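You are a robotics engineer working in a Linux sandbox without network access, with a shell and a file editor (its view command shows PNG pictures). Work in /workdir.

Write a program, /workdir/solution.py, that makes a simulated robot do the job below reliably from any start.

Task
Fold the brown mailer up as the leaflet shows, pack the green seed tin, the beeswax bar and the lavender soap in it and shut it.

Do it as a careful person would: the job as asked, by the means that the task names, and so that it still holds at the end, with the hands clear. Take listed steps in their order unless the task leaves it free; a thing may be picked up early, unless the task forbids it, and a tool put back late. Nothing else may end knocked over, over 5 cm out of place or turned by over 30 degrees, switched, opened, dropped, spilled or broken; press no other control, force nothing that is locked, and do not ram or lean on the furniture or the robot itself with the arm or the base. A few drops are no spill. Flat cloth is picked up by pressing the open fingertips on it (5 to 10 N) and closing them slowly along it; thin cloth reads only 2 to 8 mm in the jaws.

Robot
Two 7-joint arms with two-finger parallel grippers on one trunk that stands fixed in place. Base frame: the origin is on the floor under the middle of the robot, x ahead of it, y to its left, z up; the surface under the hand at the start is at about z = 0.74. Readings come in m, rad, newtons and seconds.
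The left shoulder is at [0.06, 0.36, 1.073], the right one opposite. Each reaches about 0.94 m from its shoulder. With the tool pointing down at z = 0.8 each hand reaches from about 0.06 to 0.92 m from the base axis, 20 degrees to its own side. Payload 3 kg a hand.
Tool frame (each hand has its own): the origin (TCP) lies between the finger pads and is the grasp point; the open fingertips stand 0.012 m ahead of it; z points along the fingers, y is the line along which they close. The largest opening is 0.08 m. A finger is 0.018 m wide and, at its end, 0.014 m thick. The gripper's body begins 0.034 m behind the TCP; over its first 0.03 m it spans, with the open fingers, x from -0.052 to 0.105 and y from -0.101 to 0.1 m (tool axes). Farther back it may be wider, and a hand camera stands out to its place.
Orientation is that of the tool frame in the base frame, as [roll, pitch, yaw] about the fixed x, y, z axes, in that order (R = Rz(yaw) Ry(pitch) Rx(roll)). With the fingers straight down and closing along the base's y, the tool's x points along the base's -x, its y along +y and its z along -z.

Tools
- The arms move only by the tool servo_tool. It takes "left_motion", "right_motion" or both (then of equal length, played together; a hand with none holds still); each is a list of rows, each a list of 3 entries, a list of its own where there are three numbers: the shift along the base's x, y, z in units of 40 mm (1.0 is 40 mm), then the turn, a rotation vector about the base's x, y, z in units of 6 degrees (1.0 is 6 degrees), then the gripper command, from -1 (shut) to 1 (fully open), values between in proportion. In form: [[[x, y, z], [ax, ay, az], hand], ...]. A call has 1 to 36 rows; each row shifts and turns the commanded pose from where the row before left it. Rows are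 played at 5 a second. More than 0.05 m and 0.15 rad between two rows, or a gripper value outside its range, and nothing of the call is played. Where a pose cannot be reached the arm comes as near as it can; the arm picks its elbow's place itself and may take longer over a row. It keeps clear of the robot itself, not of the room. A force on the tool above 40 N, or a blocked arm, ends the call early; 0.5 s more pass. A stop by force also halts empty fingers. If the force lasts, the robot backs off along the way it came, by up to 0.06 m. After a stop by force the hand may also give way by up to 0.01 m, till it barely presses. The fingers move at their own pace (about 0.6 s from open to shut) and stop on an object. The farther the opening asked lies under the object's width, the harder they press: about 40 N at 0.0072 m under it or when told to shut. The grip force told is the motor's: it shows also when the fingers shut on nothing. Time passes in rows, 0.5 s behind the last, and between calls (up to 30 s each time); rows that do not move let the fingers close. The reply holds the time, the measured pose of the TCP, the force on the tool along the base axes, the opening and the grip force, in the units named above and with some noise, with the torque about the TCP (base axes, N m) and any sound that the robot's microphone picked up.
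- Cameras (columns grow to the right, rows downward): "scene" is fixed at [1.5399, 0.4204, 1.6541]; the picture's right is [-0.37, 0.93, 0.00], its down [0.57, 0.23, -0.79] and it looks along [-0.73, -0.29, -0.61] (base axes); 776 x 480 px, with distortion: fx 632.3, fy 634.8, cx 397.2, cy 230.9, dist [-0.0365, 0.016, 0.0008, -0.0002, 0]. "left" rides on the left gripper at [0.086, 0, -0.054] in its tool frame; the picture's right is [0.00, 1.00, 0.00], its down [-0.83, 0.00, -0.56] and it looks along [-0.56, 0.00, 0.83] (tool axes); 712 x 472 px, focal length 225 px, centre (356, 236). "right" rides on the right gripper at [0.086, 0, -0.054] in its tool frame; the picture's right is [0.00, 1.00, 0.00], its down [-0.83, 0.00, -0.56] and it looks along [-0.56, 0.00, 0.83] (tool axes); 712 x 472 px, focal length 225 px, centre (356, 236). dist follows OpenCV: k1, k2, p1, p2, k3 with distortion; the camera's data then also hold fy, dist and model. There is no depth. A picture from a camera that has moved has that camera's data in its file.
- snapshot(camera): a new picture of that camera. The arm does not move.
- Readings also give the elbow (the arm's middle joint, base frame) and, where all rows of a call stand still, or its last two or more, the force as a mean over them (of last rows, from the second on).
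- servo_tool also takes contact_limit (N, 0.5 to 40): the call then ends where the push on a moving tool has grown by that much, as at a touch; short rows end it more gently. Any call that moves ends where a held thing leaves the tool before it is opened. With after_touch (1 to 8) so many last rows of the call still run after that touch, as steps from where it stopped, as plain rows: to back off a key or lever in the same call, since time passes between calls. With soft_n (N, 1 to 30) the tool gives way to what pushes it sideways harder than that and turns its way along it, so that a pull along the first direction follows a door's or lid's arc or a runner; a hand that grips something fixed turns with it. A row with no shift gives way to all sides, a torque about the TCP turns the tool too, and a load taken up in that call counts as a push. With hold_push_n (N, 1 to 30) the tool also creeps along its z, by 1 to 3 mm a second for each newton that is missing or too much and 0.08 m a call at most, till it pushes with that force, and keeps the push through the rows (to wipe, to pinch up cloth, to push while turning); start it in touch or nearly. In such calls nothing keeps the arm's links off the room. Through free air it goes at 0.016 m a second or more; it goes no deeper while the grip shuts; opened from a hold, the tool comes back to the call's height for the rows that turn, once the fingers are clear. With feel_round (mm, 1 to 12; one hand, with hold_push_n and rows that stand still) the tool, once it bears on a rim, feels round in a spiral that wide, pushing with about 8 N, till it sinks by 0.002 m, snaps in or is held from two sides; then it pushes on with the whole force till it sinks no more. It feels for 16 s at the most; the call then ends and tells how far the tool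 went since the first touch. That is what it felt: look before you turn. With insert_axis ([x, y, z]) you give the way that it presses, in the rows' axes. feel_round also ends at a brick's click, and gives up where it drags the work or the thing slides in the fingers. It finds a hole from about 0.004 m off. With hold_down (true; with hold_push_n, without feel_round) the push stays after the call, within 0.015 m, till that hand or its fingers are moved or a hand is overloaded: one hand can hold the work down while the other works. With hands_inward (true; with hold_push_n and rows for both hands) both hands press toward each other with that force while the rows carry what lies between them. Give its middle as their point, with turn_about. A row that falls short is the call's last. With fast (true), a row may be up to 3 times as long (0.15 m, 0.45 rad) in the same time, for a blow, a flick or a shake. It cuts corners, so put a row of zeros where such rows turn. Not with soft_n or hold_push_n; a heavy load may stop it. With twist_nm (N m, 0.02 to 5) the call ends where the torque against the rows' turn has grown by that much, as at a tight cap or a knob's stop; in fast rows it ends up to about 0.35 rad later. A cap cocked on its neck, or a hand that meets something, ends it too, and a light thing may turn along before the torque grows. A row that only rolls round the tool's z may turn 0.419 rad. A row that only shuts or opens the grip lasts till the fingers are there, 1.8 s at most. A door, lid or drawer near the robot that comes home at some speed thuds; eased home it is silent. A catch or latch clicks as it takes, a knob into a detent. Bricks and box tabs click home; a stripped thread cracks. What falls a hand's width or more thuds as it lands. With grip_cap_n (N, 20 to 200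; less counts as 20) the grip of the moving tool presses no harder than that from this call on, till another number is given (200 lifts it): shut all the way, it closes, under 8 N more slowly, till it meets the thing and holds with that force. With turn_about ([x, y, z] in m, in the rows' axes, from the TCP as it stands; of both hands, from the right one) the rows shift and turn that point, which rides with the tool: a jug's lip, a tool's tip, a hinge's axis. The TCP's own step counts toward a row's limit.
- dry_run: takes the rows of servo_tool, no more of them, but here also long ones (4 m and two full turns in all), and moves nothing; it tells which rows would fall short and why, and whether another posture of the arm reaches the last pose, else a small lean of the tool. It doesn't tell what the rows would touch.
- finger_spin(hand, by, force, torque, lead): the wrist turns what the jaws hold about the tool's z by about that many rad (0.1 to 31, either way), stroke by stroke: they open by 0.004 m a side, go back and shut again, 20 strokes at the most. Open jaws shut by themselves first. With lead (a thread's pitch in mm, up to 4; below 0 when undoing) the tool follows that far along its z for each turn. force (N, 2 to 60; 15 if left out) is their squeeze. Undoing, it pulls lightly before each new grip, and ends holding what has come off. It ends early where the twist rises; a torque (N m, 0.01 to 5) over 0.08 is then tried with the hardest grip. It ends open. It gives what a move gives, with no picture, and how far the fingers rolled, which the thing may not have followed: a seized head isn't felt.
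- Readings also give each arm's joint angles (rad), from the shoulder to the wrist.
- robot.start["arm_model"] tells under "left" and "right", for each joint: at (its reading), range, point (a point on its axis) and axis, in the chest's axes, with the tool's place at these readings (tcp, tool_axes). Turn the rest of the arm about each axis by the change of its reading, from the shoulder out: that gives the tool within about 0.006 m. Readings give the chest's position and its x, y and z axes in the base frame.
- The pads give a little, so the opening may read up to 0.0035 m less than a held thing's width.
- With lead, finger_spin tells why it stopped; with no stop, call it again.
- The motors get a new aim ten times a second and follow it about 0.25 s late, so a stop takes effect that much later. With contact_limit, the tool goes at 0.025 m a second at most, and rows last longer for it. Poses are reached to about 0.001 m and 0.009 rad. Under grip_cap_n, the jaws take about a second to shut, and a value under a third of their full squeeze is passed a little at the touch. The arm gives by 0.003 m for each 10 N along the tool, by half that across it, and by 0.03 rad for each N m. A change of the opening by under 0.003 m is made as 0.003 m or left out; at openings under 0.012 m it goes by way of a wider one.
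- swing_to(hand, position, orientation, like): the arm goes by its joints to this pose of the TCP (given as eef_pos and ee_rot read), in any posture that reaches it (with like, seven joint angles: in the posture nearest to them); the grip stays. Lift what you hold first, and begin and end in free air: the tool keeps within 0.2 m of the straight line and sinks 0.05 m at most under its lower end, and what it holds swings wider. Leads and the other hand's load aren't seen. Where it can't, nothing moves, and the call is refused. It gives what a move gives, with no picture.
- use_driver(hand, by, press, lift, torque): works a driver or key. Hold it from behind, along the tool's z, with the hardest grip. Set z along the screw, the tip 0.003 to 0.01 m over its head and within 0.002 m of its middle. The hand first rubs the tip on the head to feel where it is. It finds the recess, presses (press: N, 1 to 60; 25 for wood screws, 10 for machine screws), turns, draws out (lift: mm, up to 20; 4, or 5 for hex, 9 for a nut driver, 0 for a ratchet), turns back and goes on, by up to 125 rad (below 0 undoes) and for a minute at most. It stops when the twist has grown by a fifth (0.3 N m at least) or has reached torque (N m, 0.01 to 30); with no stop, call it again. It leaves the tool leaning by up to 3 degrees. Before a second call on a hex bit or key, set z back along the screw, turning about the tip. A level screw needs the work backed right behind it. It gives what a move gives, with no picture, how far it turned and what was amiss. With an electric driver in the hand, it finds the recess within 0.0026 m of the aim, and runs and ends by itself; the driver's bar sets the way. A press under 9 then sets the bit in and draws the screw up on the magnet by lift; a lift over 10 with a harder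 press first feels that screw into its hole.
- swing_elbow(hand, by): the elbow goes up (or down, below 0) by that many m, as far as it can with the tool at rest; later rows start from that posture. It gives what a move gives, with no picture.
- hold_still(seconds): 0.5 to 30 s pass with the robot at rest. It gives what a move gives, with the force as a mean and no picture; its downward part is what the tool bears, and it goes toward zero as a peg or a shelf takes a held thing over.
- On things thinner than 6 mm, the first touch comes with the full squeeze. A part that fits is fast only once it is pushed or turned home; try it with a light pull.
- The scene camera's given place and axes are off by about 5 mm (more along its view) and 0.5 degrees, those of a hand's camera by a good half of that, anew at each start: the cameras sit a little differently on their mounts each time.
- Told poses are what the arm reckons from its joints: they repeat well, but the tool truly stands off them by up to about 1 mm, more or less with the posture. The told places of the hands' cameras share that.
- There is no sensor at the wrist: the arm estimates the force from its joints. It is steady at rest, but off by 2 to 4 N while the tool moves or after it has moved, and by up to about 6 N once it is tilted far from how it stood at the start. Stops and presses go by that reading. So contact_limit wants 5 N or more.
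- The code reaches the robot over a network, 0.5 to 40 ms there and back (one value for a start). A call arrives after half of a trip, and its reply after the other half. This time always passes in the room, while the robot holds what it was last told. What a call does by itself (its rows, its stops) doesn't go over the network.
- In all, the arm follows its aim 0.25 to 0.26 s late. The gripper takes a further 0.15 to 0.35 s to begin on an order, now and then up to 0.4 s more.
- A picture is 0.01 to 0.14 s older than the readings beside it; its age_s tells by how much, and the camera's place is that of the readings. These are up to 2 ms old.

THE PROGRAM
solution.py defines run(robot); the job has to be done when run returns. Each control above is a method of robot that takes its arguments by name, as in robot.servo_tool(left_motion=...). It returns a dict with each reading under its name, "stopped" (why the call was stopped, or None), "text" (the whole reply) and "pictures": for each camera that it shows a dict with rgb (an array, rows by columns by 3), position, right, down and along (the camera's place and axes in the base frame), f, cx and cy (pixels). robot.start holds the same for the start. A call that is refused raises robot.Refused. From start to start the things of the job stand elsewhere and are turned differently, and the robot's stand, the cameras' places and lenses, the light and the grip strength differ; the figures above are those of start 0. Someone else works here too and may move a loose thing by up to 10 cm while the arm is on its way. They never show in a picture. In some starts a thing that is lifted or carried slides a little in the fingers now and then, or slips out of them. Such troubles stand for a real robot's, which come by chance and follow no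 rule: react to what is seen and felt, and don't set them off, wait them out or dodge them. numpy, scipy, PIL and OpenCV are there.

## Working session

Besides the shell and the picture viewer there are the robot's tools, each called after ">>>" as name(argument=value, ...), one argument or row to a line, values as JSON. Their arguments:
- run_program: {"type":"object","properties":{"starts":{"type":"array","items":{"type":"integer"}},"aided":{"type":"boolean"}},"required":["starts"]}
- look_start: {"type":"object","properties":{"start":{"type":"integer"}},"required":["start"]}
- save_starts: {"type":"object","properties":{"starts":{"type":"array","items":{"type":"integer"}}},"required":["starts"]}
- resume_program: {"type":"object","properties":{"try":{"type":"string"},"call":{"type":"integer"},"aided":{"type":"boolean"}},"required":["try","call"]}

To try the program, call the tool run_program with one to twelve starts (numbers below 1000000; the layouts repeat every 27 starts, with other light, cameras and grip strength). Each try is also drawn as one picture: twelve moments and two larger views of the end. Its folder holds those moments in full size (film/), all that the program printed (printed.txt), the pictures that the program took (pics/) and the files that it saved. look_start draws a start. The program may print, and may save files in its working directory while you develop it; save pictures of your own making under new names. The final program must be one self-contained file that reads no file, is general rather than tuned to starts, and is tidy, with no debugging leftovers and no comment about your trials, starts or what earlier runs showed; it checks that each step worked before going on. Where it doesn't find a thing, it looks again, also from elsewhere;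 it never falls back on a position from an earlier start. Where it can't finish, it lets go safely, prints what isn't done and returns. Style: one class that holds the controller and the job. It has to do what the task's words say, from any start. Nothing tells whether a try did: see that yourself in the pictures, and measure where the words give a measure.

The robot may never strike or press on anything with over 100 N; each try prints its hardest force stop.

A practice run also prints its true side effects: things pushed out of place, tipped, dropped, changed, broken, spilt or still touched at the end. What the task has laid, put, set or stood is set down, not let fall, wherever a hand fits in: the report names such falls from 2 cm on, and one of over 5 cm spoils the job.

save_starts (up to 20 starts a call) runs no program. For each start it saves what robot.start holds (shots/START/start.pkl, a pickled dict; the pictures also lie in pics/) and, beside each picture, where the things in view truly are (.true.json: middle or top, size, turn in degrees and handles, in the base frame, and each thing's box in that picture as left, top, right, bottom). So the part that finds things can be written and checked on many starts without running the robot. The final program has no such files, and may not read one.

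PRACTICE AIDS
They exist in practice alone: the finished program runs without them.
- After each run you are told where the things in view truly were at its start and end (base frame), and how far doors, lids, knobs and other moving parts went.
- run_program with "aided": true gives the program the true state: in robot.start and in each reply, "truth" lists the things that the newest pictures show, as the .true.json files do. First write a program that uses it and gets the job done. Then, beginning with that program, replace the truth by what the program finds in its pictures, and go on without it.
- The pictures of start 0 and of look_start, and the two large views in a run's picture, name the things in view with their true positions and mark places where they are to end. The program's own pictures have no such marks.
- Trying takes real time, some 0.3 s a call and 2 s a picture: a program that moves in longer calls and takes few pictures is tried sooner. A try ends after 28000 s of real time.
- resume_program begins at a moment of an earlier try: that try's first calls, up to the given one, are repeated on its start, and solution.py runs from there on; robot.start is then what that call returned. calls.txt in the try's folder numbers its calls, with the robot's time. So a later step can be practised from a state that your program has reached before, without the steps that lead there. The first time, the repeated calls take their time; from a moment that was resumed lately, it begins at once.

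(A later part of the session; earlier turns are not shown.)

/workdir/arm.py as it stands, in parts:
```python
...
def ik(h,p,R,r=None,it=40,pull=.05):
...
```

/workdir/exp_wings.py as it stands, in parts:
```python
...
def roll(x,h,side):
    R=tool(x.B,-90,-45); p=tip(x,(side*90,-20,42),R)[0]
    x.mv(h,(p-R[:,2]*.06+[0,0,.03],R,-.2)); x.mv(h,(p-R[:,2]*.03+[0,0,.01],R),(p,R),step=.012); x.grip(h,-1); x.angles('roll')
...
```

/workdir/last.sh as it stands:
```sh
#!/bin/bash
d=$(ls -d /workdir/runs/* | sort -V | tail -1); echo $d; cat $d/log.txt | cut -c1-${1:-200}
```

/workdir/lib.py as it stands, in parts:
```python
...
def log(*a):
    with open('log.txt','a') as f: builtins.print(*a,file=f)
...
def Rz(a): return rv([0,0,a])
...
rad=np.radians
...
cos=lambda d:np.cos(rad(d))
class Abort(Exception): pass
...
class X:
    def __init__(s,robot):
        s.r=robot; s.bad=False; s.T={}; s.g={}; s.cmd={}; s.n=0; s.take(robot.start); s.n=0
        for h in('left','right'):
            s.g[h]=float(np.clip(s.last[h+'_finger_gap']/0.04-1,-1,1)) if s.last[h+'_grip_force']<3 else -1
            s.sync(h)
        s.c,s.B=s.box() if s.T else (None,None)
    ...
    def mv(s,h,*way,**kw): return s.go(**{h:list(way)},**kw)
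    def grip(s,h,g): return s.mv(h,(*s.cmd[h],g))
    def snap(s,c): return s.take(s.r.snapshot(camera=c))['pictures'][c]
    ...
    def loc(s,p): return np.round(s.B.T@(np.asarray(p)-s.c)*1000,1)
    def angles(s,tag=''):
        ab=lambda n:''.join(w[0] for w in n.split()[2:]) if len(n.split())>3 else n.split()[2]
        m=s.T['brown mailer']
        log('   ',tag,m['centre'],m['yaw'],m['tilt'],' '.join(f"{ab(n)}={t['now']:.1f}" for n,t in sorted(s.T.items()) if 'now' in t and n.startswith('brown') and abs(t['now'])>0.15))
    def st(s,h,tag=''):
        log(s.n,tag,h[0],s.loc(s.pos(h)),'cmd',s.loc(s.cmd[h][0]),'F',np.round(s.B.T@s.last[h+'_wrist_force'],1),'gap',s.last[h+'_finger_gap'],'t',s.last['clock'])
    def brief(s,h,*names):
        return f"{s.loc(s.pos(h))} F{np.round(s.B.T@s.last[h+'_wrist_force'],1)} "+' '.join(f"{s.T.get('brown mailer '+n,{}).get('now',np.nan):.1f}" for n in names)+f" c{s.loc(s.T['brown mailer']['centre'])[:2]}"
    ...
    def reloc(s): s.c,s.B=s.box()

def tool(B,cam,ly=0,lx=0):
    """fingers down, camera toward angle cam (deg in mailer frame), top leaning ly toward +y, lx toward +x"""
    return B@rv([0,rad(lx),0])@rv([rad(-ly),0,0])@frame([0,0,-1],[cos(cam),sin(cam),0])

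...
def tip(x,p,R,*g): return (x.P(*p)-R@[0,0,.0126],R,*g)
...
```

View /workdir/runs/053_start14/film.png

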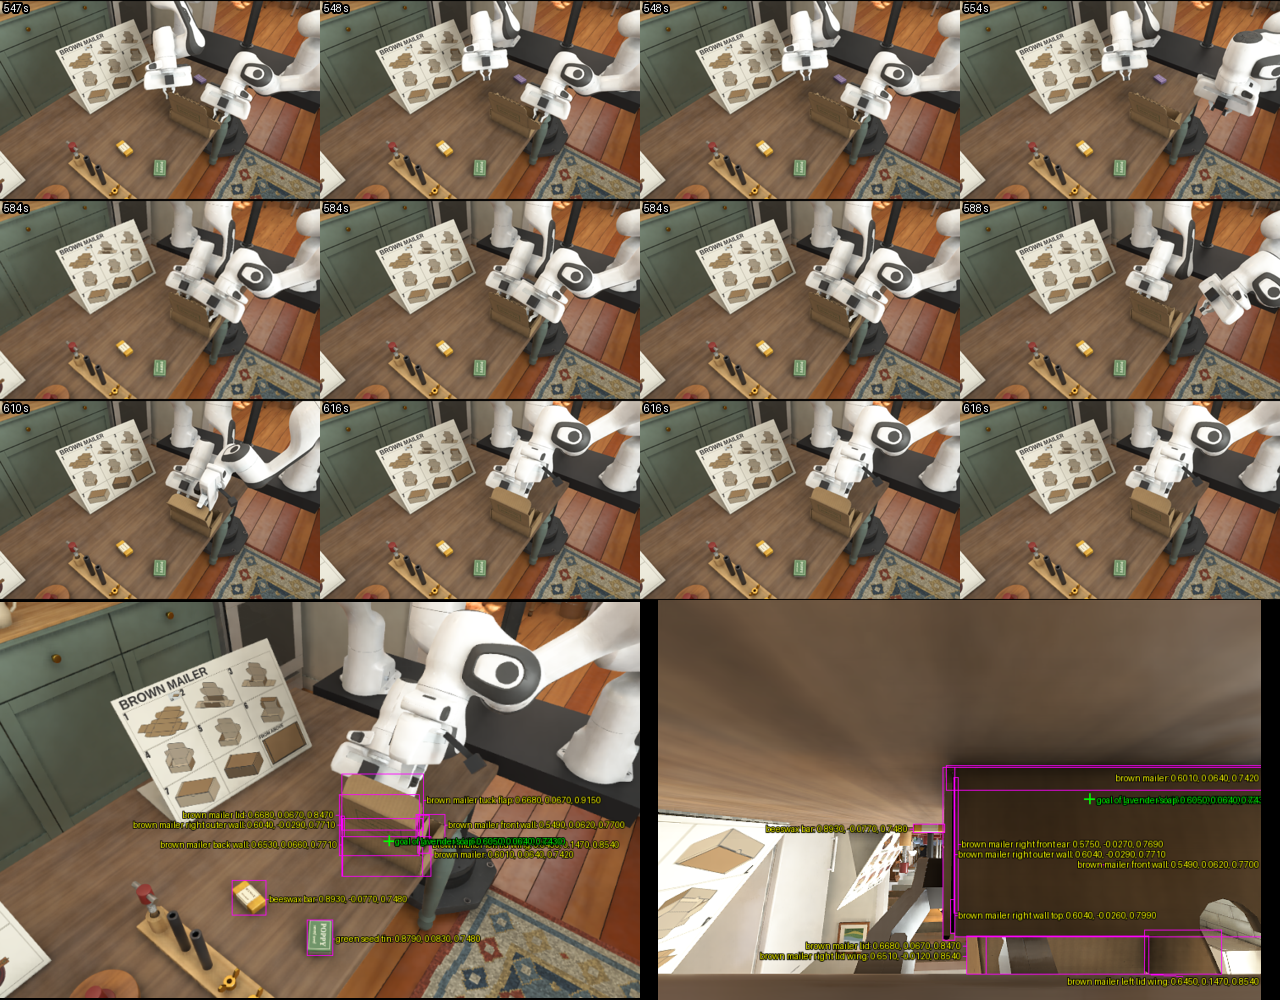

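```bash
cd /workdir && tail -5 runs/053_start14/calls.txt | cut -c1-150; ls runs/053_start14/pics runs/053_start14/film; cat shots/14/pics/000_scene.true.json | head -c 2500
```

```text
352 612.3 s servo_tool
353 613.5 s servo_tool
354 615.8 s servo_tool
355 615.8 s snapshot
356 615.9 s snapshot
runs/053_start14/film:
00_547s.png
01_548s.png
02_548s.png
03_554s.png
04_584s.png
05_584s.png
06_584s.png
07_588s.png
08_610s.png
09_616s.png
10_616s.png
11_616s.png

runs/053_start14/pics:
378_scene.json
378_scene.png
383_scene.json
383_scene.png
398_scene.json
398_scene.png
401_scene.json
401_scene.png
411_scene.json
411_scene.png
415_scene.json
415_scene.png
416_left.json
416_left.png
{"time_s": 0.0, "things": [{"name": "brown mailer", "centre": [0.621, -0.043, 0.742], "size": [0.186, 0.103, 0.003], "yaw": 172.0, "tilt": 0, "foot_top_z": [0.74, 0.743], "box": [362, 233, 472, 313]}, {"name": "green seed tin", "centre": [0.871, 0.072, 0.748], "size": [0.061, 0.043, 0.017], "yaw": 52.0, "tilt": 0, "foot_top_z": [0.74, 0.757], "box": [366, 375, 404, 422]}, {"name": "brown mailer inside", "top": [0.621, -0.047, 0.743], "size": [0.142, 0.076], "yaw": 172.0}, {"name": "beeswax bar", "centre": [0.893, -0.077, 0.748], "size": [0.066, 0.034, 0.017], "yaw": 81.0, "tilt": 0, "foot_top_z": [0.74, 0.757], "box": [281, 337, 322, 379]}, {"name": "lavender soap", "centre": [0.347, -0.061, 0.749], "size": [0.062, 0.04, 0.018], "yaw": -107.0, "tilt": 0, "foot_top_z": [0.74, 0.758], "box": [468, 178, 501, 203]}, {"name": "mailer leaflet", "centre": [0.632, -0.403, 0.873], "size": [0.42, 0.193, 0.265], "yaw": 174.0, "tilt": 0, "foot_top_z": [0.74, 1.005], "box": [133, 44, 379, 275]}, {"name": "brown mailer front wall", "centre": [0.633, 0.037, 0.742], "moves": "turns", "axis": [0.99, -0.15, 0.0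], "pivot": [0.629, 0.008, 0.742], "now": 0.0, "shut_open": [90.0, 0.0], "box": [404, 259, 495, 332]}, {"name": "brown mailer right front ear", "centre": [0.522, 0.052, 0.742], "handles": [[0.504, 0.05, 0.742]], "moves": "turns", "axis": [0.15, 0.99, 0.0], "pivot": [0.544, 0.051, 0.742], "now": -0.0, "shut_open": [90.0, 0.0], "box": [472, 249, 503, 274]}, {"name": "brown mailer tuck flap", "centre": [0.587, -0.275, 0.742], "handles": [[0.585, -0.292, 0.742]], "moves": "turns", "axis": [-0.99, 0.15, 0.0], "pivot": [0.591, -0.25, 0.742], "now": -0.0, "shut_open": [90.0, 0.0], "box": [303, 193, 371, 235]}, {"name": "brown mailer right lid wing", "centre": [0.496, -0.186, 0.742], "handles": [[0.475, -0.193, 0.742]], "moves": "turns", "axis": [0.15, 0.99, 0.0], "pivot": [0.517, -0.187, 0.742], "now": 0.0, "shut_open": [90.0, 0.0], "box": [376, 194, 410, 221]}, {"name": "brown mailer left front ear", "centre": [0.744, 0.019, 0.742], "handles": [[0.76, 0.013, 0.742]], "moves": "turns", "axis": [-0.15, -0.99, 0.0], "pivot": [0.722, 0.025, 0.742], "now": -0.0, "shut_open": [90.0, 0.0], "box": [387, 313, 428, 343]}, {"name": "brown mailer lid", "centre": [0.598, -0.201, 0.742], "moves": "turns", "axis": [-0.99, 0.15, 0.0], "pivot": [0.606, -0.151, 0.741], "now": 0.0, "shut_open": [90.0, 0.0], "box": [312, 200, 406, 262]}, {"name": "brown mailer right back ear", "centre": [0.499
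```

```bash
cd /workdir && cp solution.py exp_tuck.py
cat > solution.py <<'E'
import sys,os
sys.path.insert(0,'/workdir')
from lib import *
I=np.eye(3)
def letgo(x,h,g=-.3,d=.06):
    x.grip(h,g); p,R=x.cmd[h]; x.mv(h,(p-R[:,2]*.025,R),step=.004); x.mv(h,(p-R[:,2]*d+[0,0,.02],R),step=.015)
def lean(cam,l): return Rz(rad(cam))@tool(I,0,0,l)
def at(p,z,R): return np.array([p[0],p[1],.74+z/1000])-R[:,2]*.005
def pick(x,h,name,R,z,w):
    c=x.T[name]['centre']; p=at(c,z,R); g=min(1,(w+20)/40-1)
    x.mv(h,(p+[0,0,.12],R,g)); x.mv(h,(p+[0,0,.03],R)); x.mv(h,(p,R),step=.008); x.mv(h,(p,R,-1),grip_cap_n=20)
    x.mv(h,(p+[0,0,.02],R),step=.008); x.mv(h,(p+[0,0,.2],R)); log('picked',name,x.last[h+'_finger_gap'],x.last[h+'_grip_force'],x.last[h+'_wrist_force'],x.T[name]['centre'],x.T[name]['tilt'])
def put(x,h,p,R,w):
    x.mv(h,(p+[0,0,.2],R)); x.mv(h,(p+[0,0,.03],R)); x.mv(h,(p,R),step=.006); log('put',x.brief(h,'lid'))
    x.grip(h,(w+7)/40-1); x.mv(h,(p+[0,0,.02],R),step=.005)
def show(x):
    log('   ',*[f"{n[:7]} {x.loc(x.T[n]['centre'])} {x.T[n]['yaw']} {x.T[n]['tilt']}" for n in('green seed tin','lavender soap','beeswax bar')])
@guarded
def run(robot):
    x=X(robot); x.snap('scene'); x.reloc(); x.g['right']=-1; B=x.B
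    p,R=x.cmd['left']; x.mv('left',(p+[-.03,.1,.03],R),([.5,.33,1.02],lean(90,0)))
    letgo(x,'right',-.2); x.mv('right',([.48,-.12,.98],lean(180,0))); x.snap('scene'); x.reloc(); B=x.B
    RP=tool(B,-90,-5); S=np.array([.5,-.13])
    def pack(h,n,w,u,z):
        put(x,h,tip(x,(u,1,z),RP)[0],RP,w); show(x)
    def shove(h,u0,u1):
        x.mv(h,tip(x,(u0,1,32),RP),step=.01); x.grip(h,-1); x.mv(h,tip(x,(u0,1,17),RP),step=.005); x.mv(h,tip(x,(u1,1,17),RP),step=.005); log('shoved',x.brief(h,'lid'))
        x.mv(h,tip(x,((u0+u1)/2,1,17),RP),step=.005); x.mv(h,tip(x,(0,-5,200),RP)); x.snap(h); show(x)
    h='right'
    a=x.T['lavender soap']['yaw']; pick(x,h,'lavender soap',lean(a,5),14,40); pack(h,0,40,-28,17); shove(h,14,-18)
    a=x.T['green seed tin']['yaw']; R=lean(a,-35); x.mv(h,([.55,-.12,1.0],lean(-90,0)),([.7,-.08,1.0],lean(0,-10)))
    pick(x,h,'green seed tin',R,10,43); R=lean(0,-35); put(x,h,at(S+[.05,0],10.5,R),R,43); x.mv(h,([.53,-.13,.92],lean(-90,0))); x.snap('scene')
    a=x.T['green seed tin']['yaw']; a=a if cos(a)<0 else a+180
    pick(x,h,'green seed tin',lean(a,5),14,43); pack(h,0,43,32,17); shove(h,-10,15)
    x.mv(h,([.55,-.12,1.0],lean(-90,0)),([.7,-.08,1.0],lean(0,-10))); x.snap('scene')
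    a=x.T['beeswax bar']['yaw']-90; R=lean(a,-30)
    pick(x,h,'beeswax bar',R,10,66); R=lean(-60,-30); put(x,h,at(S+[.05,-.02],10.5,R),R,66); x.mv(h,([.53,-.13,.92],lean(-90,0))); x.snap('scene')
    a=x.T['beeswax bar']['yaw']; a=a if cos(a)<0 else a+180
    pick(x,h,'beeswax bar',lean(a,5),14,34); pack(h,0,34,-1.5,22.5); x.mv(h,tip(x,(0,-5,200),RP)); x.snap(h); x.snap('scene'); show(x); x.angles()
E
```

```text
(no output)
```

>>> resume_program(
  try="053_start14",
  call=354,
  aided=true,
)

```text
start 14: the program ran to its end; ended at 666 s after 27 calls; force stops 0; side effects: none; picture: runs/054_start14/film.png
truly, at the start (base frame, m): brown mailer middle [0.621, -0.043, 0.742], turned 172.0 degrees; green seed tin middle [0.871, 0.072, 0.748], turned 52.0 degrees; brown mailer inside top [0.621, -0.047, 0.743], turned 172.0 degrees; beeswax bar middle [0.893, -0.077, 0.748], turned 81.0 degrees; lavender soap middle [0.347, -0.061, 0.749], turned -107.0 degrees; mailer leaflet middle [0.632, -0.403, 0.873], turned 174.0 degrees; brown mailer front wall middle [0.633, 0.037, 0.742], turned to 0.0 degrees (shut 90.0, open 0.0); brown mailer right front ear middle [0.522, 0.052, 0.742], turned to -0.0 degrees (shut 90.0, open 0.0); brown mailer tuck flap middle [0.587, -0.275, 0.742], turned to -0.0 degrees (shut 90.0, open 0.0); brown mailer right lid wing middle [0.496, -0.186, 0.742], turned to 0.0 degrees (shut 90.0, open 0.0); brown mailer left front ear middle [0.744, 0.019, 0.742], turned to -0.0 degrees (shut 90.0, open 0.0); brown mailer lid middle [0.598, -0.201, 0.742], turned to 0.0 degrees (shut 90.0, open 0.0); brown mailer right back ear middle [0.499, -0.105, 0.741], turned to 0.0 degrees (shut 90.0, open 0.0);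 brown mailer back wall middle [0.61, -0.123, 0.741], turned to 0.0 degrees (shut 90.0, open 0.0); brown mailer left lid wing middle [0.7, -0.216, 0.742], turned to 0.0 degrees (shut 90.0, open 0.0); brown mailer right outer wall middle [0.5, -0.025, 0.742], turned to -0.0 degrees (shut 90.0, open 0.0)
truly, at the end (base frame, m): brown mailer middle [0.601, 0.064, 0.741], turned -88.0 degrees; green seed tin middle [0.879, 0.083, 0.748], turned 35.0 degrees; beeswax bar middle [0.893, -0.077, 0.748], turned 81.0 degrees; lavender soap middle [0.281, 0.014, 0.749], turned -105.0 degrees; brown mailer tuck flap middle [0.668, 0.067, 0.915], turned to 52.9 degrees (shut 90.0, open 0.0); brown mailer lid middle [0.668, 0.067, 0.847], turned to -16.7 degrees (shut 90.0, open 0.0); brass wing nut middle [1.035, 0.072, 0.764], turned 180.0 degrees; brown mailer right lid wing middle [0.651, -0.012, 0.854], turned to 99.8 degrees (shut 90.0, open 0.0); black spacer tube middle [1.035, -0.035, 0.802], turned 180.0 degrees; brass wing nut middle [1.035, 0.02, 0.764], turned 180.0 degrees; brown mailer left lid wing middle [0.645, 0.147, 0.854], turned to 93.4 degrees (shut 90.0, open 0.0); brown mailer back wall middle [0.652, 0.066, 0.771], turned to 89.2 degrees (shut 90.0, open 0.0); black spacer tube middle [1.035, -0.09, 0.802], turned 180.0 degrees; fittings board middle [1.035, -0.05, 0.765], turned 180.0 degrees; brown mailer left back ear middle [0.626, 0.156, 0.769], turned to 89.4 degrees (shut 90.0, open 0.0); oak stave middle [1.117, 0.088, 0.8], turned 90.0 degrees
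truly, parts that move: brown mailer front wall turns from 90 (shut) to 0 (open) degrees: 0 at the start, 0 to 89.5 on the way, 89.3 at the end; brown mailer right front ear turns from 90 (shut) to 0 (open) degrees: -0 at the start, -0 to -0 on the way, -0 at the end; brown mailer tuck flap turns from 90 (shut) to 0 (open) degrees: -0 at the start, -0.3 to 99.2 on the way, 52.9 at the end; brown mailer right lid wing turns from 90 (shut) to 0 (open) degrees: 0 at the start, 0 to 99.9 on the way, 99.8 at the end; brown mailer left front ear turns from 90 (shut) to 0 (open) degrees: -0 at the start, -0 to 89.5 on the way, 89.4 at the end; brown mailer lid turns from 90 (shut) to 0 (open) degrees: 0 at the start, -28.3 to 0 on the way, -16.7 at the end; brown mailer right back ear turns from 90 (shut) to 0 (open) degrees: 0 at the start, 0 to 0 on the way, 0 at the end; brown mailer back wall turns from 90 (shut) to 0 (open) degrees: 0 at the start, 0 to 91.3 on the way, 89.2 at the end
```

```bash
cd /workdir && ./last.sh
```

```text
/workdir/runs/054_start14
picked lavender soap 0.0 8.9 [-1.4, 2.0, -1.8] [0.281, 0.014, 0.749] 0
put [-28.   -0.   29.8] F[ 0.4 -1.4  1. ] -16.7 c[0. 0.]
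    green s [ -9.3 278.5   8. ] 35.0 0 lavende [  38.8 -321.6    9. ] -105.0 0 beeswax [151.1 286.9   8. ] 81.0 0
shoved [-18.   -0.3  29. ] F[-1.1  0.4  0.5] -16.7 c[0. 0.]
    green s [ -9.3 278.5   8. ] 35.0 0 lavende [  38.8 -321.6    9. ] -105.0 0 beeswax [151.1 286.9   8. ] 81.0 0
  short 27 right [-21.2508 -18.1551  13.0042] ['right hand out of reach, approached as far as the arm can: row 9 (row 9: the arm is stretched; short by 0.004 m and 0.017 rad)']
ABORT
```

```bash
cd /workdir
python - <<'E'
s=open('solution.py').read()
a=s.index('def pick'); b=s.index('def put')
s=s[:a]+'''def pick(x,h,name,Rf,z,w):
    g=min(1,(w+20)/40-1); c=None
    while c!=x.T[name]['centre']:
        c=x.T[name]['centre']; R=Rf(x.T[name]['yaw']); p=at(c,z,R)
        x.mv(h,(p+[0,0,.10],R,g)); x.snap(h)
    x.mv(h,(p+[0,0,.03],R)); x.mv(h,(p,R),step=.008); x.mv(h,(p,R,-1),grip_cap_n=20)
    x.mv(h,(p+[0,0,.02],R),step=.008); x.mv(h,(p+[0,0,.2],R)); log('picked',x.n,name,x.last[h+'_finger_gap'],x.last[h+'_grip_force'],x.last[h+'_wrist_force'],x.T[name]['centre'],x.T[name]['tilt'])
    if x.last[h+'_finger_gap']<.02: raise Abort()
'''+s[b:]
a=s.index("    h='right'")
s=s[:a]+'''    h='right'; back=lambda a:lean(a if cos(a)<0 else a+180,5)
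    pick(x,h,'lavender soap',back,14,40); pack(h,0,40,-28,17); shove(h,14,-18)
    x.mv(h,([.5,-.2,1.05],lean(-90,0)))
    h='left'; x.mv(h,([.7,.2,1.0],lean(0,-10)))
    pick(x,h,'green seed tin',lambda a:lean(a-90,-30),10,61); R=lean(-100,-30); put(x,h,at([.77,-.04],10.5,R),R,61); x.mv(h,([.75,0,1.0],R),([.6,.2,1.0],lean(0,0)),([.5,.33,1.02],lean(90,0))); x.snap('scene')
    h='right'; pick(x,h,'green seed tin',lambda a:lean(a if cos(a)>0 else a+180,-5),10,43); R=lean(0,-5); put(x,h,at(S+[.05,0],10.5,R),R,43); x.mv(h,([.53,-.13,.92],lean(-90,0))); x.snap('scene')
    pick(x,h,'green seed tin',back,14,43); pack(h,0,43,32,17); shove(h,-10,15)
    x.mv(h,([.55,-.12,1.0],lean(-90,0)),([.7,-.08,1.0],lean(0,-10))); x.snap('scene')
    pick(x,h,'beeswax bar',lambda a:lean(a-90,-30),10,66); R=lean(-60,-30); put(x,h,at(S+[.05,-.02],10.5,R),R,66); x.mv(h,([.53,-.13,.92],lean(-90,0))); x.snap('scene')
    pick(x,h,'beeswax bar',back,14,34); pack(h,0,34,-1.5,22.5); x.mv(h,tip(x,(0,-5,200),RP)); x.snap(h); x.snap('scene'); show(x); x.angles()
'''
open('solution.py','w').write(s)
E
python - <<'E'
import sys; sys.path.insert(0,'/workdir')
from lib import *
I=np.eye(3)
def lean(cam,l): return Rz(rad(cam))@tool(I,0,0,l)
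for h,p,a,l in(('left',(.879,.083),-55,-30),('left',(.879,.083),-55,-38),('left',(.77,-.04),-100,-30),('left',(.77,-.04),-70,-30),('right',(.893,-.077),-9,-30),('right',(.893,-.077),-9,-38),('right',(.879,.083),35,-35),('right',(.879,.083),35,-42)):
    for z in(.755,.855,.955):
        r,e=arm.ik(h,np.array([*p,z]),lean(a,l),it=100); print(h,p,a,l,z,round(e*1000,1),r.round(2))
E
```

```text
left (0.879, 0.083) -55 -30 0.755 26.9 [0.27 1.58 0.06 0.41 0.39 0.78 2.08]
left (0.879, 0.083) -55 -30 0.855 0.8 [ 0.41  1.23 -0.27  0.81  0.79  0.8   2.08]
left (0.879, 0.083) -55 -30 0.955 3.4 [ 0.52  1.11 -0.53  0.84  0.96  0.97  2.08]
left (0.879, 0.083) -55 -38 0.755 0.0 [0.29 1.44 0.   0.68 0.74 0.6  1.94]
left (0.879, 0.083) -55 -38 0.855 0.0 [ 0.29  1.15 -0.    0.96  0.74  0.61  1.95]
left (0.879, 0.083) -55 -38 0.955 0.1 [ 0.3   0.98 -0.03  1.03  0.68  0.7   2.04]
left (0.77, -0.04) -100 -30 0.755 0.2 [0.37 1.39 0.14 0.7  0.46 0.99 1.54]
left (0.77, -0.04) -100 -30 0.855 0.1 [0.35 1.13 0.13 0.91 0.46 1.03 1.57]
left (0.77, -0.04) -100 -30 0.955 0.0 [0.35 1.   0.12 0.91 0.45 1.15 1.64]
left (0.77, -0.04) -70 -30 0.755 0.1 [0.44 1.18 0.07 1.12 0.6  0.52 1.9 ]
left (0.77, -0.04) -70 -30 0.855 0.1 [0.44 0.96 0.06 1.26 0.56 0.6  1.96]
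left (0.77, -0.04) -70 -30 0.955 0.0 [0.44 0.81 0.04 1.28 0.5  0.72 2.06]
right (0.893, -0.077) -9 -30 0.755 11.8 [ 0.45  1.55 -0.31  0.5  -0.    0.67 -2.47]
right (0.893, -0.077) -9 -30 0.855 0.1 [ 0.22  1.33  0.35  0.66 -0.78  0.8  -2.3 ]
right (0.893, -0.077) -9 -30 0.955 0.2 [ 0.21  1.14  0.36  0.74 -0.72  0.89 -2.34]
right (0.893, -0.077) -9 -38 0.755 2.1 [ 0.47  1.62 -0.43  0.44 -0.02  0.56 -2.36]
right (0.893, -0.077) -9 -38 0.855 0.1 [ 0.21  1.24  0.29  0.86 -0.97  0.62 -2.08]
right (0.893, -0.077) -9 -38 0.955 0.0 [ 0.19  1.06  0.33  0.94 -0.9   0.71 -2.15]
right (0.879, 0.083) 35 -35 0.755 163.4 [ 0.56  1.43 -0.13  0.74  0.33  0.37  2.08]
right (0.879, 0.083) 35 -35 0.855 139.1 [ 0.72  1.26 -0.35  0.91  0.69  0.48  2.08]
right (0.879, 0.083) 35 -35 0.955 144.4 [ 0.71  1.2  -0.45  0.77  0.67  0.65  2.08]
right (0.879, 0.083) 35 -42 0.755 145.1 [ 0.65  1.48 -0.17  0.71  0.59  0.28  2.08]
right (0.879, 0.083) 35 -42 0.855 138.8 [ 0.65  1.48 -0.4   0.53  0.73  0.48  2.08]
right (0.879, 0.083) 35 -42 0.955 150.5 [ 0.62  1.46 -0.67  0.34  0.89  0.69  2.08]
```

```bash
cd /workdir && python - <<'E'
import json,numpy as np
for s in range(27):
    T={t['name']:t for t in json.load(open(f'shots/{s}/pics/000_scene.true.json'))['things']}
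    m=T['brown mailer']; L=T.get('mailer leaflet'); o=f"{s:2d} m {m['centre'][0]:.2f},{m['centre'][1]:5.2f},{m['yaw']:5.0f} leaf {L['centre'][0]:.2f},{L['centre'][1]:5.2f},{L['yaw']:5.0f} |"
    for n in('green seed tin','beeswax bar','lavender soap'):
        if n in T:
            c=T[n]['centre']; d=[np.hypot(c[0]-.06,c[1]-y) for y in(.36,-.36)]
            o+=f" {c[0]:.2f},{c[1]:5.2f},{T[n]['yaw']:5.0f} d{min(d):.2f}{'LR'[int(np.argmin(d))]} |"
        else: o+=' -- |'
    print(o)
E
```

```text
 0 m 0.64,-0.01,  174 leaf 0.48,-0.36,  177 | 0.90,-0.13, -173 d0.87R | 0.81,-0.17, -101 d0.77R | 0.43, 0.10, -162 d0.45L |
 1 m 0.61,-0.03,  135 leaf 0.63,-0.38,  176 | 0.81, 0.01,   -3 d0.83L | 0.85,-0.14, -111 d0.82R | 0.30,-0.03,   96 d0.41R |
 2 m 0.54, 0.11,  174 leaf 0.50,-0.32, -172 | 0.79,-0.01, -174 d0.81R | 0.89, 0.15,  100 d0.85L | 0.35,-0.04, -101 d0.43R |
 3 m 0.54,-0.03,  -46 leaf 0.56,-0.35, -178 | 0.84, 0.04,   88 d0.84L | 0.81,-0.04,  -89 d0.81R | 0.29,-0.10,  170 d0.35R |Traceback (most recent call last):
  File "<stdin>", line 4, in <module>
TypeError: 'NoneType' object is not subscriptable
```

```bash
cd /workdir && cat > tab2.py <<'E'
import json,numpy as np,glob
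for s in range(27):
    T={t['name']:t for f in glob.glob(f'shots/{s}/pics/000_*.true.json') for t in json.load(open(f))['things']}
    m=T['brown mailer']; L=T.get('mailer leaflet',{'centre':[0,0],'yaw':0}); o=f"{s:2d} m {m['centre'][0]:.2f},{m['centre'][1]:5.2f},{m['yaw']:5.0f} leaf {L['centre'][0]:.2f},{L['centre'][1]:5.2f},{L['yaw']:5.0f} |"
    for n in('green seed tin','beeswax bar','lavender soap'):
        if n in T:
            c=T[n]['centre']; d=[np.hypot(c[0]-.06,c[1]-y) for y in(.36,-.36)]
            o+=f" {c[0]:.2f},{c[1]:5.2f},{T[n]['yaw']:5.0f} d{min(d):.2f}{'LR'[int(np.argmin(d))]} |"
        else: o+=' -- |'
    print(o)
E
python tab2.py
python - <<'E'
s=open('/workdir/solution.py').read()
s=s.replace("lean(a-90,-30),10,61); R=lean(-100,-30)","lean(a-80,-38),13,61); R=lean(-90,-38)").replace("at([.77,-.04],10.5,R)","at([.77,-.04],13.5,R)")
s=s.replace("lean(a-90,-30),10,66); R=lean(-60,-30)","lean(a-84,-42),13,66); R=lean(-60,-42)").replace("at(S+[.05,-.02],10.5,R),R,66","at(S+[.12,.02],13.5,R),R,66").replace("x.mv(h,([.53,-.13,.92],lean(-90,0))); x.snap('scene')\n    pick(x,h,'beeswax","x.mv(h,([.6,-.13,.96],lean(-90,0))); x.snap('scene')\n    pick(x,h,'beeswax")
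s=s.replace("p=at(c,z,R)","p=at(c,z,R)-(R[:,2]*[1,1,0]*.012 if c[0]>.85 else 0)").replace("x.mv(h,(p+[0,0,.2],R)); log('picked'","x.mv(h,(p+[-.02,0,.2],R)); log('picked'")
open('/workdir/solution.py','w').write(s)
E
```

```text
 0 m 0.64,-0.01,  174 leaf 0.48,-0.36,  177 | 0.90,-0.13, -173 d0.87R | 0.81,-0.17, -101 d0.77R | 0.43, 0.10, -162 d0.45L |
 1 m 0.61,-0.03,  135 leaf 0.63,-0.38,  176 | 0.81, 0.01,   -3 d0.83L | 0.85,-0.14, -111 d0.82R | 0.30,-0.03,   96 d0.41R |
 2 m 0.54, 0.11,  174 leaf 0.50,-0.32, -172 | 0.79,-0.01, -174 d0.81R | 0.89, 0.15,  100 d0.85L | 0.35,-0.04, -101 d0.43R |
 3 m 0.54,-0.03,  -46 leaf 0.56,-0.35, -178 | 0.84, 0.04,   88 d0.84L | 0.81,-0.04,  -89 d0.81R | 0.29,-0.10,  170 d0.35R |
 4 m 0.63, 0.20,  -95 leaf 0.00, 0.00,    0 | 0.82, 0.46, -132 d0.77L | 0.71, 0.50,   57 d0.67L | 0.78,-0.06, -104 d0.78R |
 5 m 0.70, 0.00,  104 leaf 0.52,-0.37, -179 | 0.86, 0.09, -116 d0.85L | 0.89,-0.11, -174 d0.87R | 0.32, 0.15,   72 d0.34L |
 6 m 0.60, 0.03, -178 leaf 0.67,-0.34, -178 | 0.81,-0.10,  -56 d0.79R | 0.91, 0.12,   -7 d0.88L | 0.32, 0.07,  -48 d0.39L |
 7 m 0.55, 0.18, -148 leaf 0.54,-0.22,  179 | 0.93, 0.21, -115 d0.88L | 0.81,-0.02,  -38 d0.82R | 0.35, 0.26, -130 d0.31L |
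 8 m 0.52, 0.14, -135 leaf 0.65,-0.26,  178 | 0.85, 0.24,  173 d0.79L | 0.81, 0.15, -177 d0.78L | 0.28, 0.12,    9 d0.33L |
 9 m 0.65, 0.03,  118 leaf 0.62,-0.36, -177 | 0.85, 0.14, -104 d0.82L | 0.86,-0.00, -124 d0.87R | 0.30, 0.10,  -35 d0.35L |
10 m 0.55, 0.19,  180 leaf 0.58,-0.21, -179 | 0.85, 0.01,   18 d0.86L | 0.90, 0.13,  138 d0.87L | 0.28, 0.09,  176 d0.35L |
11 m 0.58, 0.14,  179 leaf 0.54,-0.23,  173 | 0.82,-0.00,  -89 d0.84R | 0.90, 0.14,  151 d0.86L | 0.30, 0.07,   75 d0.38L |
12 m 0.65, 0.28,  -72 leaf 0.00, 0.00,    0 | 0.64, 0.58,  119 d0.62L | 0.76, 0.55,   91 d0.72L | 0.62,-0.02,    4 d0.65R |
13 m 0.59, 0.03, -146 leaf 0.64,-0.34, -175 | 0.82, 0.05, -135 d0.82L | 0.87,-0.09,   -5 d0.85R | 0.34, 0.04,  -20 d0.43L |
14 m 0.62,-0.04,  172 leaf 0.63,-0.40,  174 | 0.87, 0.07,   52 d0.86L | 0.89,-0.08,   81 d0.88R | 0.35,-0.06, -107 d0.41R |
15 m 0.63, 0.12,   64 leaf 0.70,-0.19, -171 | 0.93, 0.20,    8 d0.88L | 0.83, 0.26,  -11 d0.77L | 0.31, 0.19, -170 d0.30L |
16 m 0.59, 0.12,  162 leaf 0.55,-0.26, -176 | 0.85, 0.14,   99 d0.82L | 0.93, 0.24,  -90 d0.88L | 0.37,-0.05, -180 d0.44R |
17 m 0.49,-0.08,    6 leaf 0.61,-0.33, -169 | 0.72, 0.11,   64 d0.71L | 0.82,-0.06,  -86 d0.82R | 0.27, 0.11,  -95 d0.33L |
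18 m 0.57, 0.04,  178 leaf 0.56,-0.36,  180 | 0.85, 0.01,   99 d0.87L | 0.76,-0.16,   63 d0.72R | 0.28, 0.07,  -74 d0.36L |
19 m 0.56, 0.09, -171 leaf 0.70,-0.33, -179 | 0.85,-0.11, -169 d0.83R | 0.88,-0.02,  159 d0.88R | 0.29, 0.11, -126 d0.34L |
20 m 0.52, 0.05, -123 leaf 0.65,-0.33, -172 | 0.80,-0.13,  101 d0.78R | 0.91, 0.12,    3 d0.88L | 0.27, 0.07,  176 d0.36L |
21 m 0.64,-0.02,   88 leaf 0.63,-0.40, -172 | 0.85, 0.01,  -87 d0.86L | 0.81,-0.16,    3 d0.77R | 0.29, 0.09,   43 d0.35L |
22 m 0.56,-0.01,  165 leaf 0.55,-0.38,  175 | 0.81, 0.06, -166 d0.81L | 0.83,-0.18, -148 d0.79R | 0.31,-0.12,   -3 d0.35R |
23 m 0.61,-0.10,  150 leaf 0.72,-0.42, -166 | 0.82,-0.03, -104 d0.83R | 0.90,-0.13,  107 d0.87R | 0.36, 0.04,  -45 d0.43L |
24 m 0.57,-0.05,   29 leaf 0.57,-0.33, -169 | 0.81, 0.11,  -62 d0.80L | 0.87,-0.02,  130 d0.87R | 0.27, 0.09,   59 d0.35L |
25 m 0.59, 0.23,   22 leaf 0.60,-0.11, -177 | 0.92, 0.14,  -47 d0.88L | 0.88, 0.28,  -87 d0.82L | 0.34, 0.26, -139 d0.30L |
26 m 0.55, 0.11,  176 leaf 0.54,-0.30, -176 | 0.87,-0.05,  -67 d0.87R | 0.87, 0.16,  113 d0.83L | 0.31, 0.01, -141 d0.43L |
```

>>> resume_program(
  try="053_start14",
  call=354,
  aided=true,
)

```text
start 14: the program ran to its end; ended at 637 s after 14 calls; force stops 0; side effects: none; picture: runs/055_start14/film.png
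truly, at the start (base frame, m): brown mailer middle [0.621, -0.043, 0.742], turned 172.0 degrees; green seed tin middle [0.871, 0.072, 0.748], turned 52.0 degrees; brown mailer inside top [0.621, -0.047, 0.743], turned 172.0 degrees; beeswax bar middle [0.893, -0.077, 0.748], turned 81.0 degrees; lavender soap middle [0.347, -0.061, 0.749], turned -107.0 degrees; mailer leaflet middle [0.632, -0.403, 0.873], turned 174.0 degrees; brown mailer front wall middle [0.633, 0.037, 0.742], turned to 0.0 degrees (shut 90.0, open 0.0); brown mailer right front ear middle [0.522, 0.052, 0.742], turned to -0.0 degrees (shut 90.0, open 0.0); brown mailer tuck flap middle [0.587, -0.275, 0.742], turned to -0.0 degrees (shut 90.0, open 0.0); brown mailer right lid wing middle [0.496, -0.186, 0.742], turned to 0.0 degrees (shut 90.0, open 0.0); brown mailer left front ear middle [0.744, 0.019, 0.742], turned to -0.0 degrees (shut 90.0, open 0.0); brown mailer lid middle [0.598, -0.201, 0.742], turned to 0.0 degrees (shut 90.0, open 0.0); brown mailer right back ear middle [0.499, -0.105, 0.741], turned to 0.0 degrees (shut 90.0, open 0.0); brown mailer back wall middle [0.61, -0.123, 0.741], turned to 0.0 degrees (shut 90.0, open 0.0); brown mailer left lid wing middle [0.7, -0.216, 0.742], turned to 0.0 degrees (shut 90.0, open 0.0); brown mailer right outer wall middle [0.5, -0.025, 0.742], turned to -0.0 degrees (shut 90.0, open 0.0)
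truly, at the end (base frame, m): brown mailer middle [0.601, 0.065, 0.741], turned -88.0 degrees; green seed tin middle [0.879, 0.083, 0.748], turned 35.0 degrees; beeswax bar middle [0.893, -0.077, 0.748], turned 81.0 degrees; lavender soap middle [0.281, 0.014, 0.749], turned -105.0 degrees; brown mailer left lid wing middle [0.645, 0.147, 0.854], turned to 93.4 degrees (shut 90.0, open 0.0); brown mailer left wall top middle [0.597, 0.155, 0.799], turned to 92.9 degrees (shut 90.0, open 0.0); brown mailer right front ear middle [0.575, -0.027, 0.769], turned to 89.4 degrees (shut 90.0, open 0.0); brown mailer front wall middle [0.549, 0.063, 0.77], turned to 89.3 degrees (shut 90.0, open 0.0); brown mailer left outer wall middle [0.597, 0.158, 0.771], turned to 89.5 degrees (shut 90.0, open 0.0); brown mailer left inner wall middle [0.597, 0.151, 0.771], turned to 86.4 degrees (shut 90.0, open 0.0); brown mailer right wall top middle [0.604, -0.025, 0.799], turned to 93.7 degrees (shut 90.0, open 0.0); brown mailer tuck flap middle [0.668, 0.067, 0.915], turned to 52.9 degrees (shut 90.0, open 0.0); brown mailer left back ear middle [0.626, 0.156, 0.769], turned to 89.4 degrees (shut 90.0, open 0.0); brown mailer right outer wall middle [0.604, -0.029, 0.771], turned to 89.5 degrees (shut 90.0, open 0.0); brown mailer right inner wall middle [0.604, -0.022, 0.771], turned to 85.6 degrees (shut 90.0, open 0.0); brown mailer right lid wing middle [0.651, -0.012, 0.854], turned to 99.8 degrees (shut 90.0, open 0.0)
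truly, parts that move: brown mailer front wall turns from 90 (shut) to 0 (open) degrees: 0 at the start, 0 to 89.3 on the way, 89.3 at the end; brown mailer right front ear turns from 90 (shut) to 0 (open) degrees: -0 at the start, -0 to 89.4 on the way, 89.4 at the end; brown mailer tuck flap turns from 90 (shut) to 0 (open) degrees: -0 at the start, -0 to 52.9 on the way, 52.9 at the end; brown mailer right lid wing turns from 90 (shut) to 0 (open) degrees: 0 at the start, 0 to 99.8 on the way, 99.8 at the end; brown mailer left front ear turns from 90 (shut) to 0 (open) degrees: -0 at the start, -0 to -0 on the way, -0 at the end; brown mailer lid turns from 90 (shut) to 0 (open) degrees: 0 at the start, -16.7 to 0 on the way, -16.7 at the end; brown mailer right back ear turns from 90 (shut) to 0 (open) degrees: 0 at the start, 0 to 89.4 on the way, 89.4 at the end; brown mailer back wall turns from 90 (shut) to 0 (open) degrees: 0 at the start, 0 to 89.2 on the way, 89.2 at the end
```

```bash
cd /workdir && ./last.sh
```

```text
/workdir/runs/055_start14
picked 14 lavender soap 0.0 9.4 [0.1, 2.5, -1.3] [0.281, 0.014, 0.749] 0
ABORT
```

```bash
cd /workdir && tail -15 runs/055_start14/calls.txt; ls runs/055_start14/pics
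```

```text
354 615.8 s servo_tool
355 615.8 s snapshot
356 618.5 s servo_tool
357 619.5 s servo_tool
358 621.4 s servo_tool
359 622.7 s servo_tool
360 625.0 s servo_tool
361 625.0 s snapshot
362 627.8 s servo_tool
363 627.8 s snapshot
364 629.0 s servo_tool
365 630.3 s servo_tool
366 632.7 s servo_tool
367 633.8 s servo_tool
368 636.7 s servo_tool
417_scene.json
417_scene.png
423_scene.json
423_scene.png
425_right.json
425_right.png
```

View /workdir/runs/055_start14/film.png

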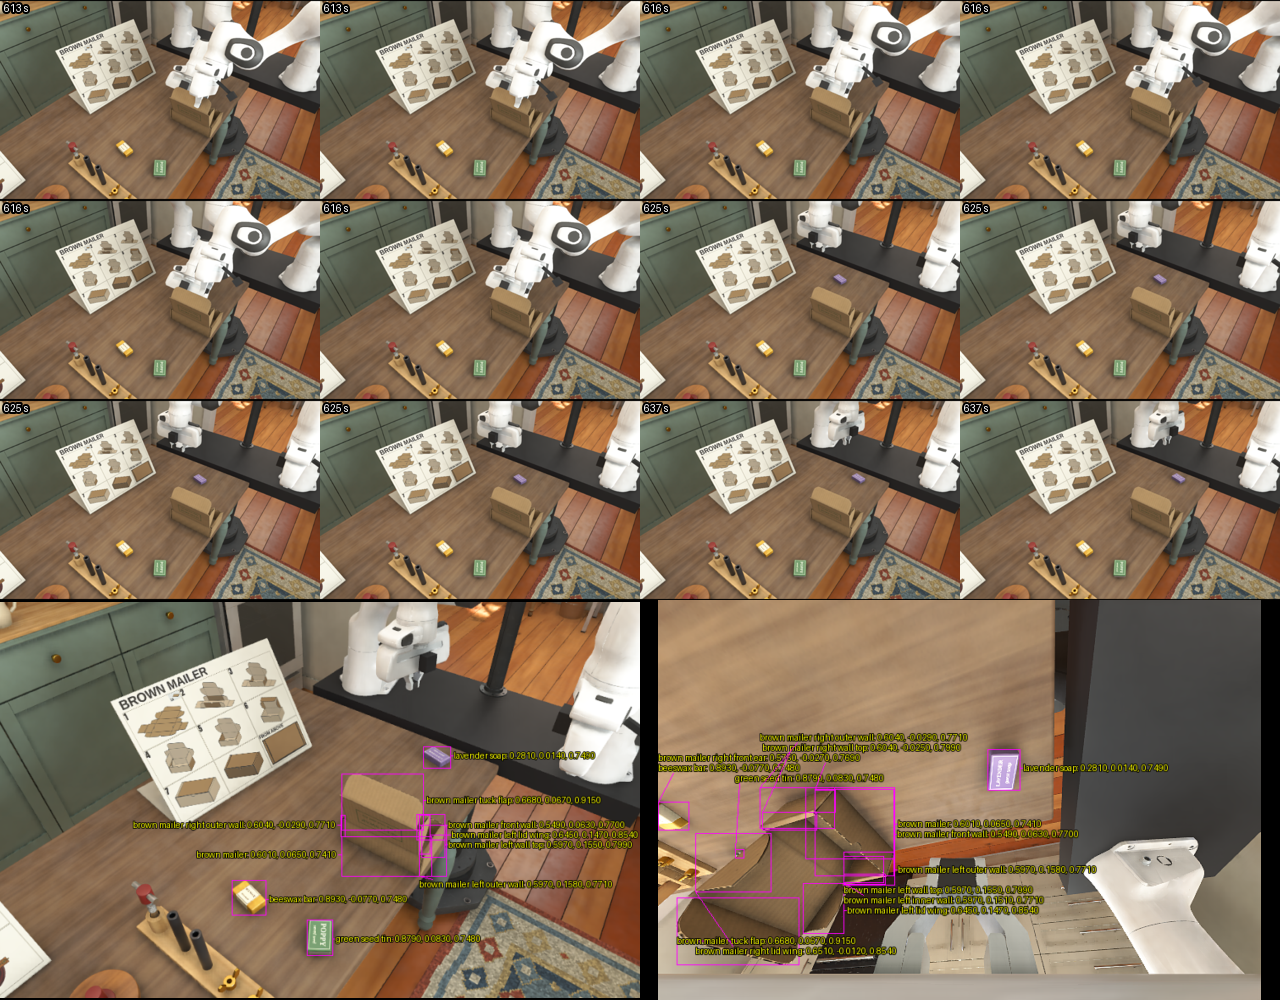

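```bash
cd /workdir
python - <<'E'
s=open('/workdir/solution.py').read()
s=s.replace("""x.mv(h,(p+[0,0,.10],R,g)); x.snap(h)
    x.mv(h,(p+[0,0,.03],R)); x.mv(h,(p,R),step=.008); x.mv""","""x.mv(h,(p+[0,0,.10],R,g)); x.mv(h,(p+[0,0,.03],R)); x.snap(h); log('  30',x.T[name]['centre'])
        if c!=x.T[name]['centre']: x.mv(h,(p+[0,0,.08],R)); continue
        x.mv(h,(p,R),step=.008); x.snap(h); log('  0',x.T[name]['centre'])
        if np.linalg.norm(np.subtract(c,x.T[name]['centre']))<.01: break
        x.mv(h,(p+[0,0,.08],R))
    x.mv""")
open('/workdir/solution.py','w').write(s)
E
```

```text
(no output)
```

>>> resume_program(
  try="053_start14",
  call=354,
  aided=true,
)

```text
start 14: the program ran to its end; ended at 668 s after 35 calls; force stops 0; side effects: swap box flap is still touched; picture: runs/056_start14/film.png
truly, at the start (base frame, m): brown mailer middle [0.621, -0.043, 0.742], turned 172.0 degrees; green seed tin middle [0.871, 0.072, 0.748], turned 52.0 degrees; brown mailer inside top [0.621, -0.047, 0.743], turned 172.0 degrees; beeswax bar middle [0.893, -0.077, 0.748], turned 81.0 degrees; lavender soap middle [0.347, -0.061, 0.749], turned -107.0 degrees; mailer leaflet middle [0.632, -0.403, 0.873], turned 174.0 degrees; brown mailer front wall middle [0.633, 0.037, 0.742], turned to 0.0 degrees (shut 90.0, open 0.0); brown mailer right front ear middle [0.522, 0.052, 0.742], turned to -0.0 degrees (shut 90.0, open 0.0); brown mailer tuck flap middle [0.587, -0.275, 0.742], turned to -0.0 degrees (shut 90.0, open 0.0); brown mailer right lid wing middle [0.496, -0.186, 0.742], turned to 0.0 degrees (shut 90.0, open 0.0); brown mailer left front ear middle [0.744, 0.019, 0.742], turned to -0.0 degrees (shut 90.0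, open 0.0); brown mailer lid middle [0.598, -0.201, 0.742], turned to 0.0 degrees (shut 90.0, open 0.0); brown mailer right back ear middle [0.499, -0.105, 0.741], turned to 0.0 degrees (shut 90.0, open 0.0); brown mailer back wall middle [0.61, -0.123, 0.741], turned to 0.0 degrees (shut 90.0, open 0.0); brown mailer left lid wing middle [0.7, -0.216, 0.742], turned to 0.0 degrees (shut 90.0, open 0.0); brown mailer right outer wall middle [0.5, -0.025, 0.742], turned to -0.0 degrees (shut 90.0, open 0.0)
truly, at the end (base frame, m): brown mailer middle [0.602, 0.06, 0.742], turned -88.0 degrees; green seed tin middle [0.879, 0.083, 0.748], turned 35.0 degrees; brown mailer inside top [0.606, 0.06, 0.743], turned -88.0 degrees; beeswax bar middle [0.893, -0.077, 0.748], turned 81.0 degrees; lavender soap middle [0.601, 0.11, 0.752], turned -178.0 degrees; brass wing nut middle [1.035, 0.072, 0.764], turned 180.0 degrees; brass wing nut middle [1.035, 0.02, 0.764], turned 180.0 degrees; black spacer tube middle [1.035, -0.035, 0.802], turned 180.0 degrees; brown mailer lid middle [0.673, 0.062, 0.845], turned to -25.4 degrees (shut 90.0, open 0.0); brown mailer tuck flap middle [0.668, 0.062, 0.89], turned to 114.8 degrees (shut 90.0, open 0.0); fittings board middle [1.035, -0.05, 0.765], turned 180.0 degrees; brown mailer back wall middle [0.653, 0.061, 0.771], turned to 90.9 degrees (shut 90.0, open 0.0); brown mailer left lid wing middle [0.652, 0.142, 0.854], turned to 93.4 degrees (shut 90.0, open 0.0); oak stave middle [1.117, 0.088, 0.8], turned 90.0 degrees; black spacer tube middle [1.035, -0.09, 0.802], turned 180.0 degrees; brown mailer right lid wing middle [0.657, -0.017, 0.854], turned to 99.7 degrees (shut 90.0, open 0.0)
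truly, parts that move: brown mailer front wall turns from 90 (shut) to 0 (open) degrees: 0 at the start, 0 to 89.4 on the way, 89.4 at the end; brown mailer right front ear turns from 90 (shut) to 0 (open) degrees: -0 at the start, -0 to 89.4 on the way, 89.4 at the end; brown mailer tuck flap turns from 90 (shut) to 0 (open) degrees: -0 at the start, -0 to 114.8 on the way, 114.8 at the end; brown mailer right lid wing turns from 90 (shut) to 0 (open) degrees: 0 at the start, 0 to 99.8 on the way, 99.7 at the end; brown mailer left front ear turns from 90 (shut) to 0 (open) degrees: -0 at the start, -0 to -0 on the way, -0 at the end; brown mailer lid turns from 90 (shut) to 0 (open) degrees: 0 at the start, -25.4 to 0 on the way, -25.4 at the end; brown mailer right back ear turns from 90 (shut) to 0 (open) degrees: 0 at the start, 0 to 89.4 on the way, 89.4 at the end; brown mailer back wall turns from 90 (shut) to 0 (open) degrees: 0 at the start, 0 to 90.9 on the way, 90.9 at the end
```

```bash
cd /workdir && ./last.sh
```

```text
/workdir/runs/056_start14
  30 [0.309, -0.018, 0.749]
  30 [0.281, 0.014, 0.749]
  0 [0.281, 0.014, 0.749]
picked 19 lavender soap 0.0395 20.2 [0.5, 0.3, -0.1] [0.261, 0.014, 0.949] 0
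put [-27.3   1.   30.5] F[-0.7 -2.3 -0.3] -16.7 c[0. 0.]
    green s [ -9.3 278.5   8. ] 35.0 0 lavende [-27.    0.9  12. ] -178.0 0 beeswax [151.1 286.9   8. ] 81.0 0
shoved [-17.   -0.   29.9] F[-1.6 -0.3  0.5] -16.7 c[-1.  0.]
    green s [ -9.3 278.5   8. ] 35.0 0 lavende [-51.    0.8  12. ] -178.0 0 beeswax [151.1 286.9   8. ] 81.0 0
  stopped: 35 stopped in row 3 (left hand): the arm was blocked (forearm on something outside); the commanded pose is now the measured one
     [0.602, 0.06, 0.742] -88.0 0 bw=90.9 fw=89.4 lbe=89.4 liw=86.4 llw=93.4 low=89.5 lwt=92.9 lid=-25.4 rbe=89.4 rfe=89.4 riw=85.8 rlw=99.7 row=89.5 rwt=93.5 tf=114.8
ABORT
```

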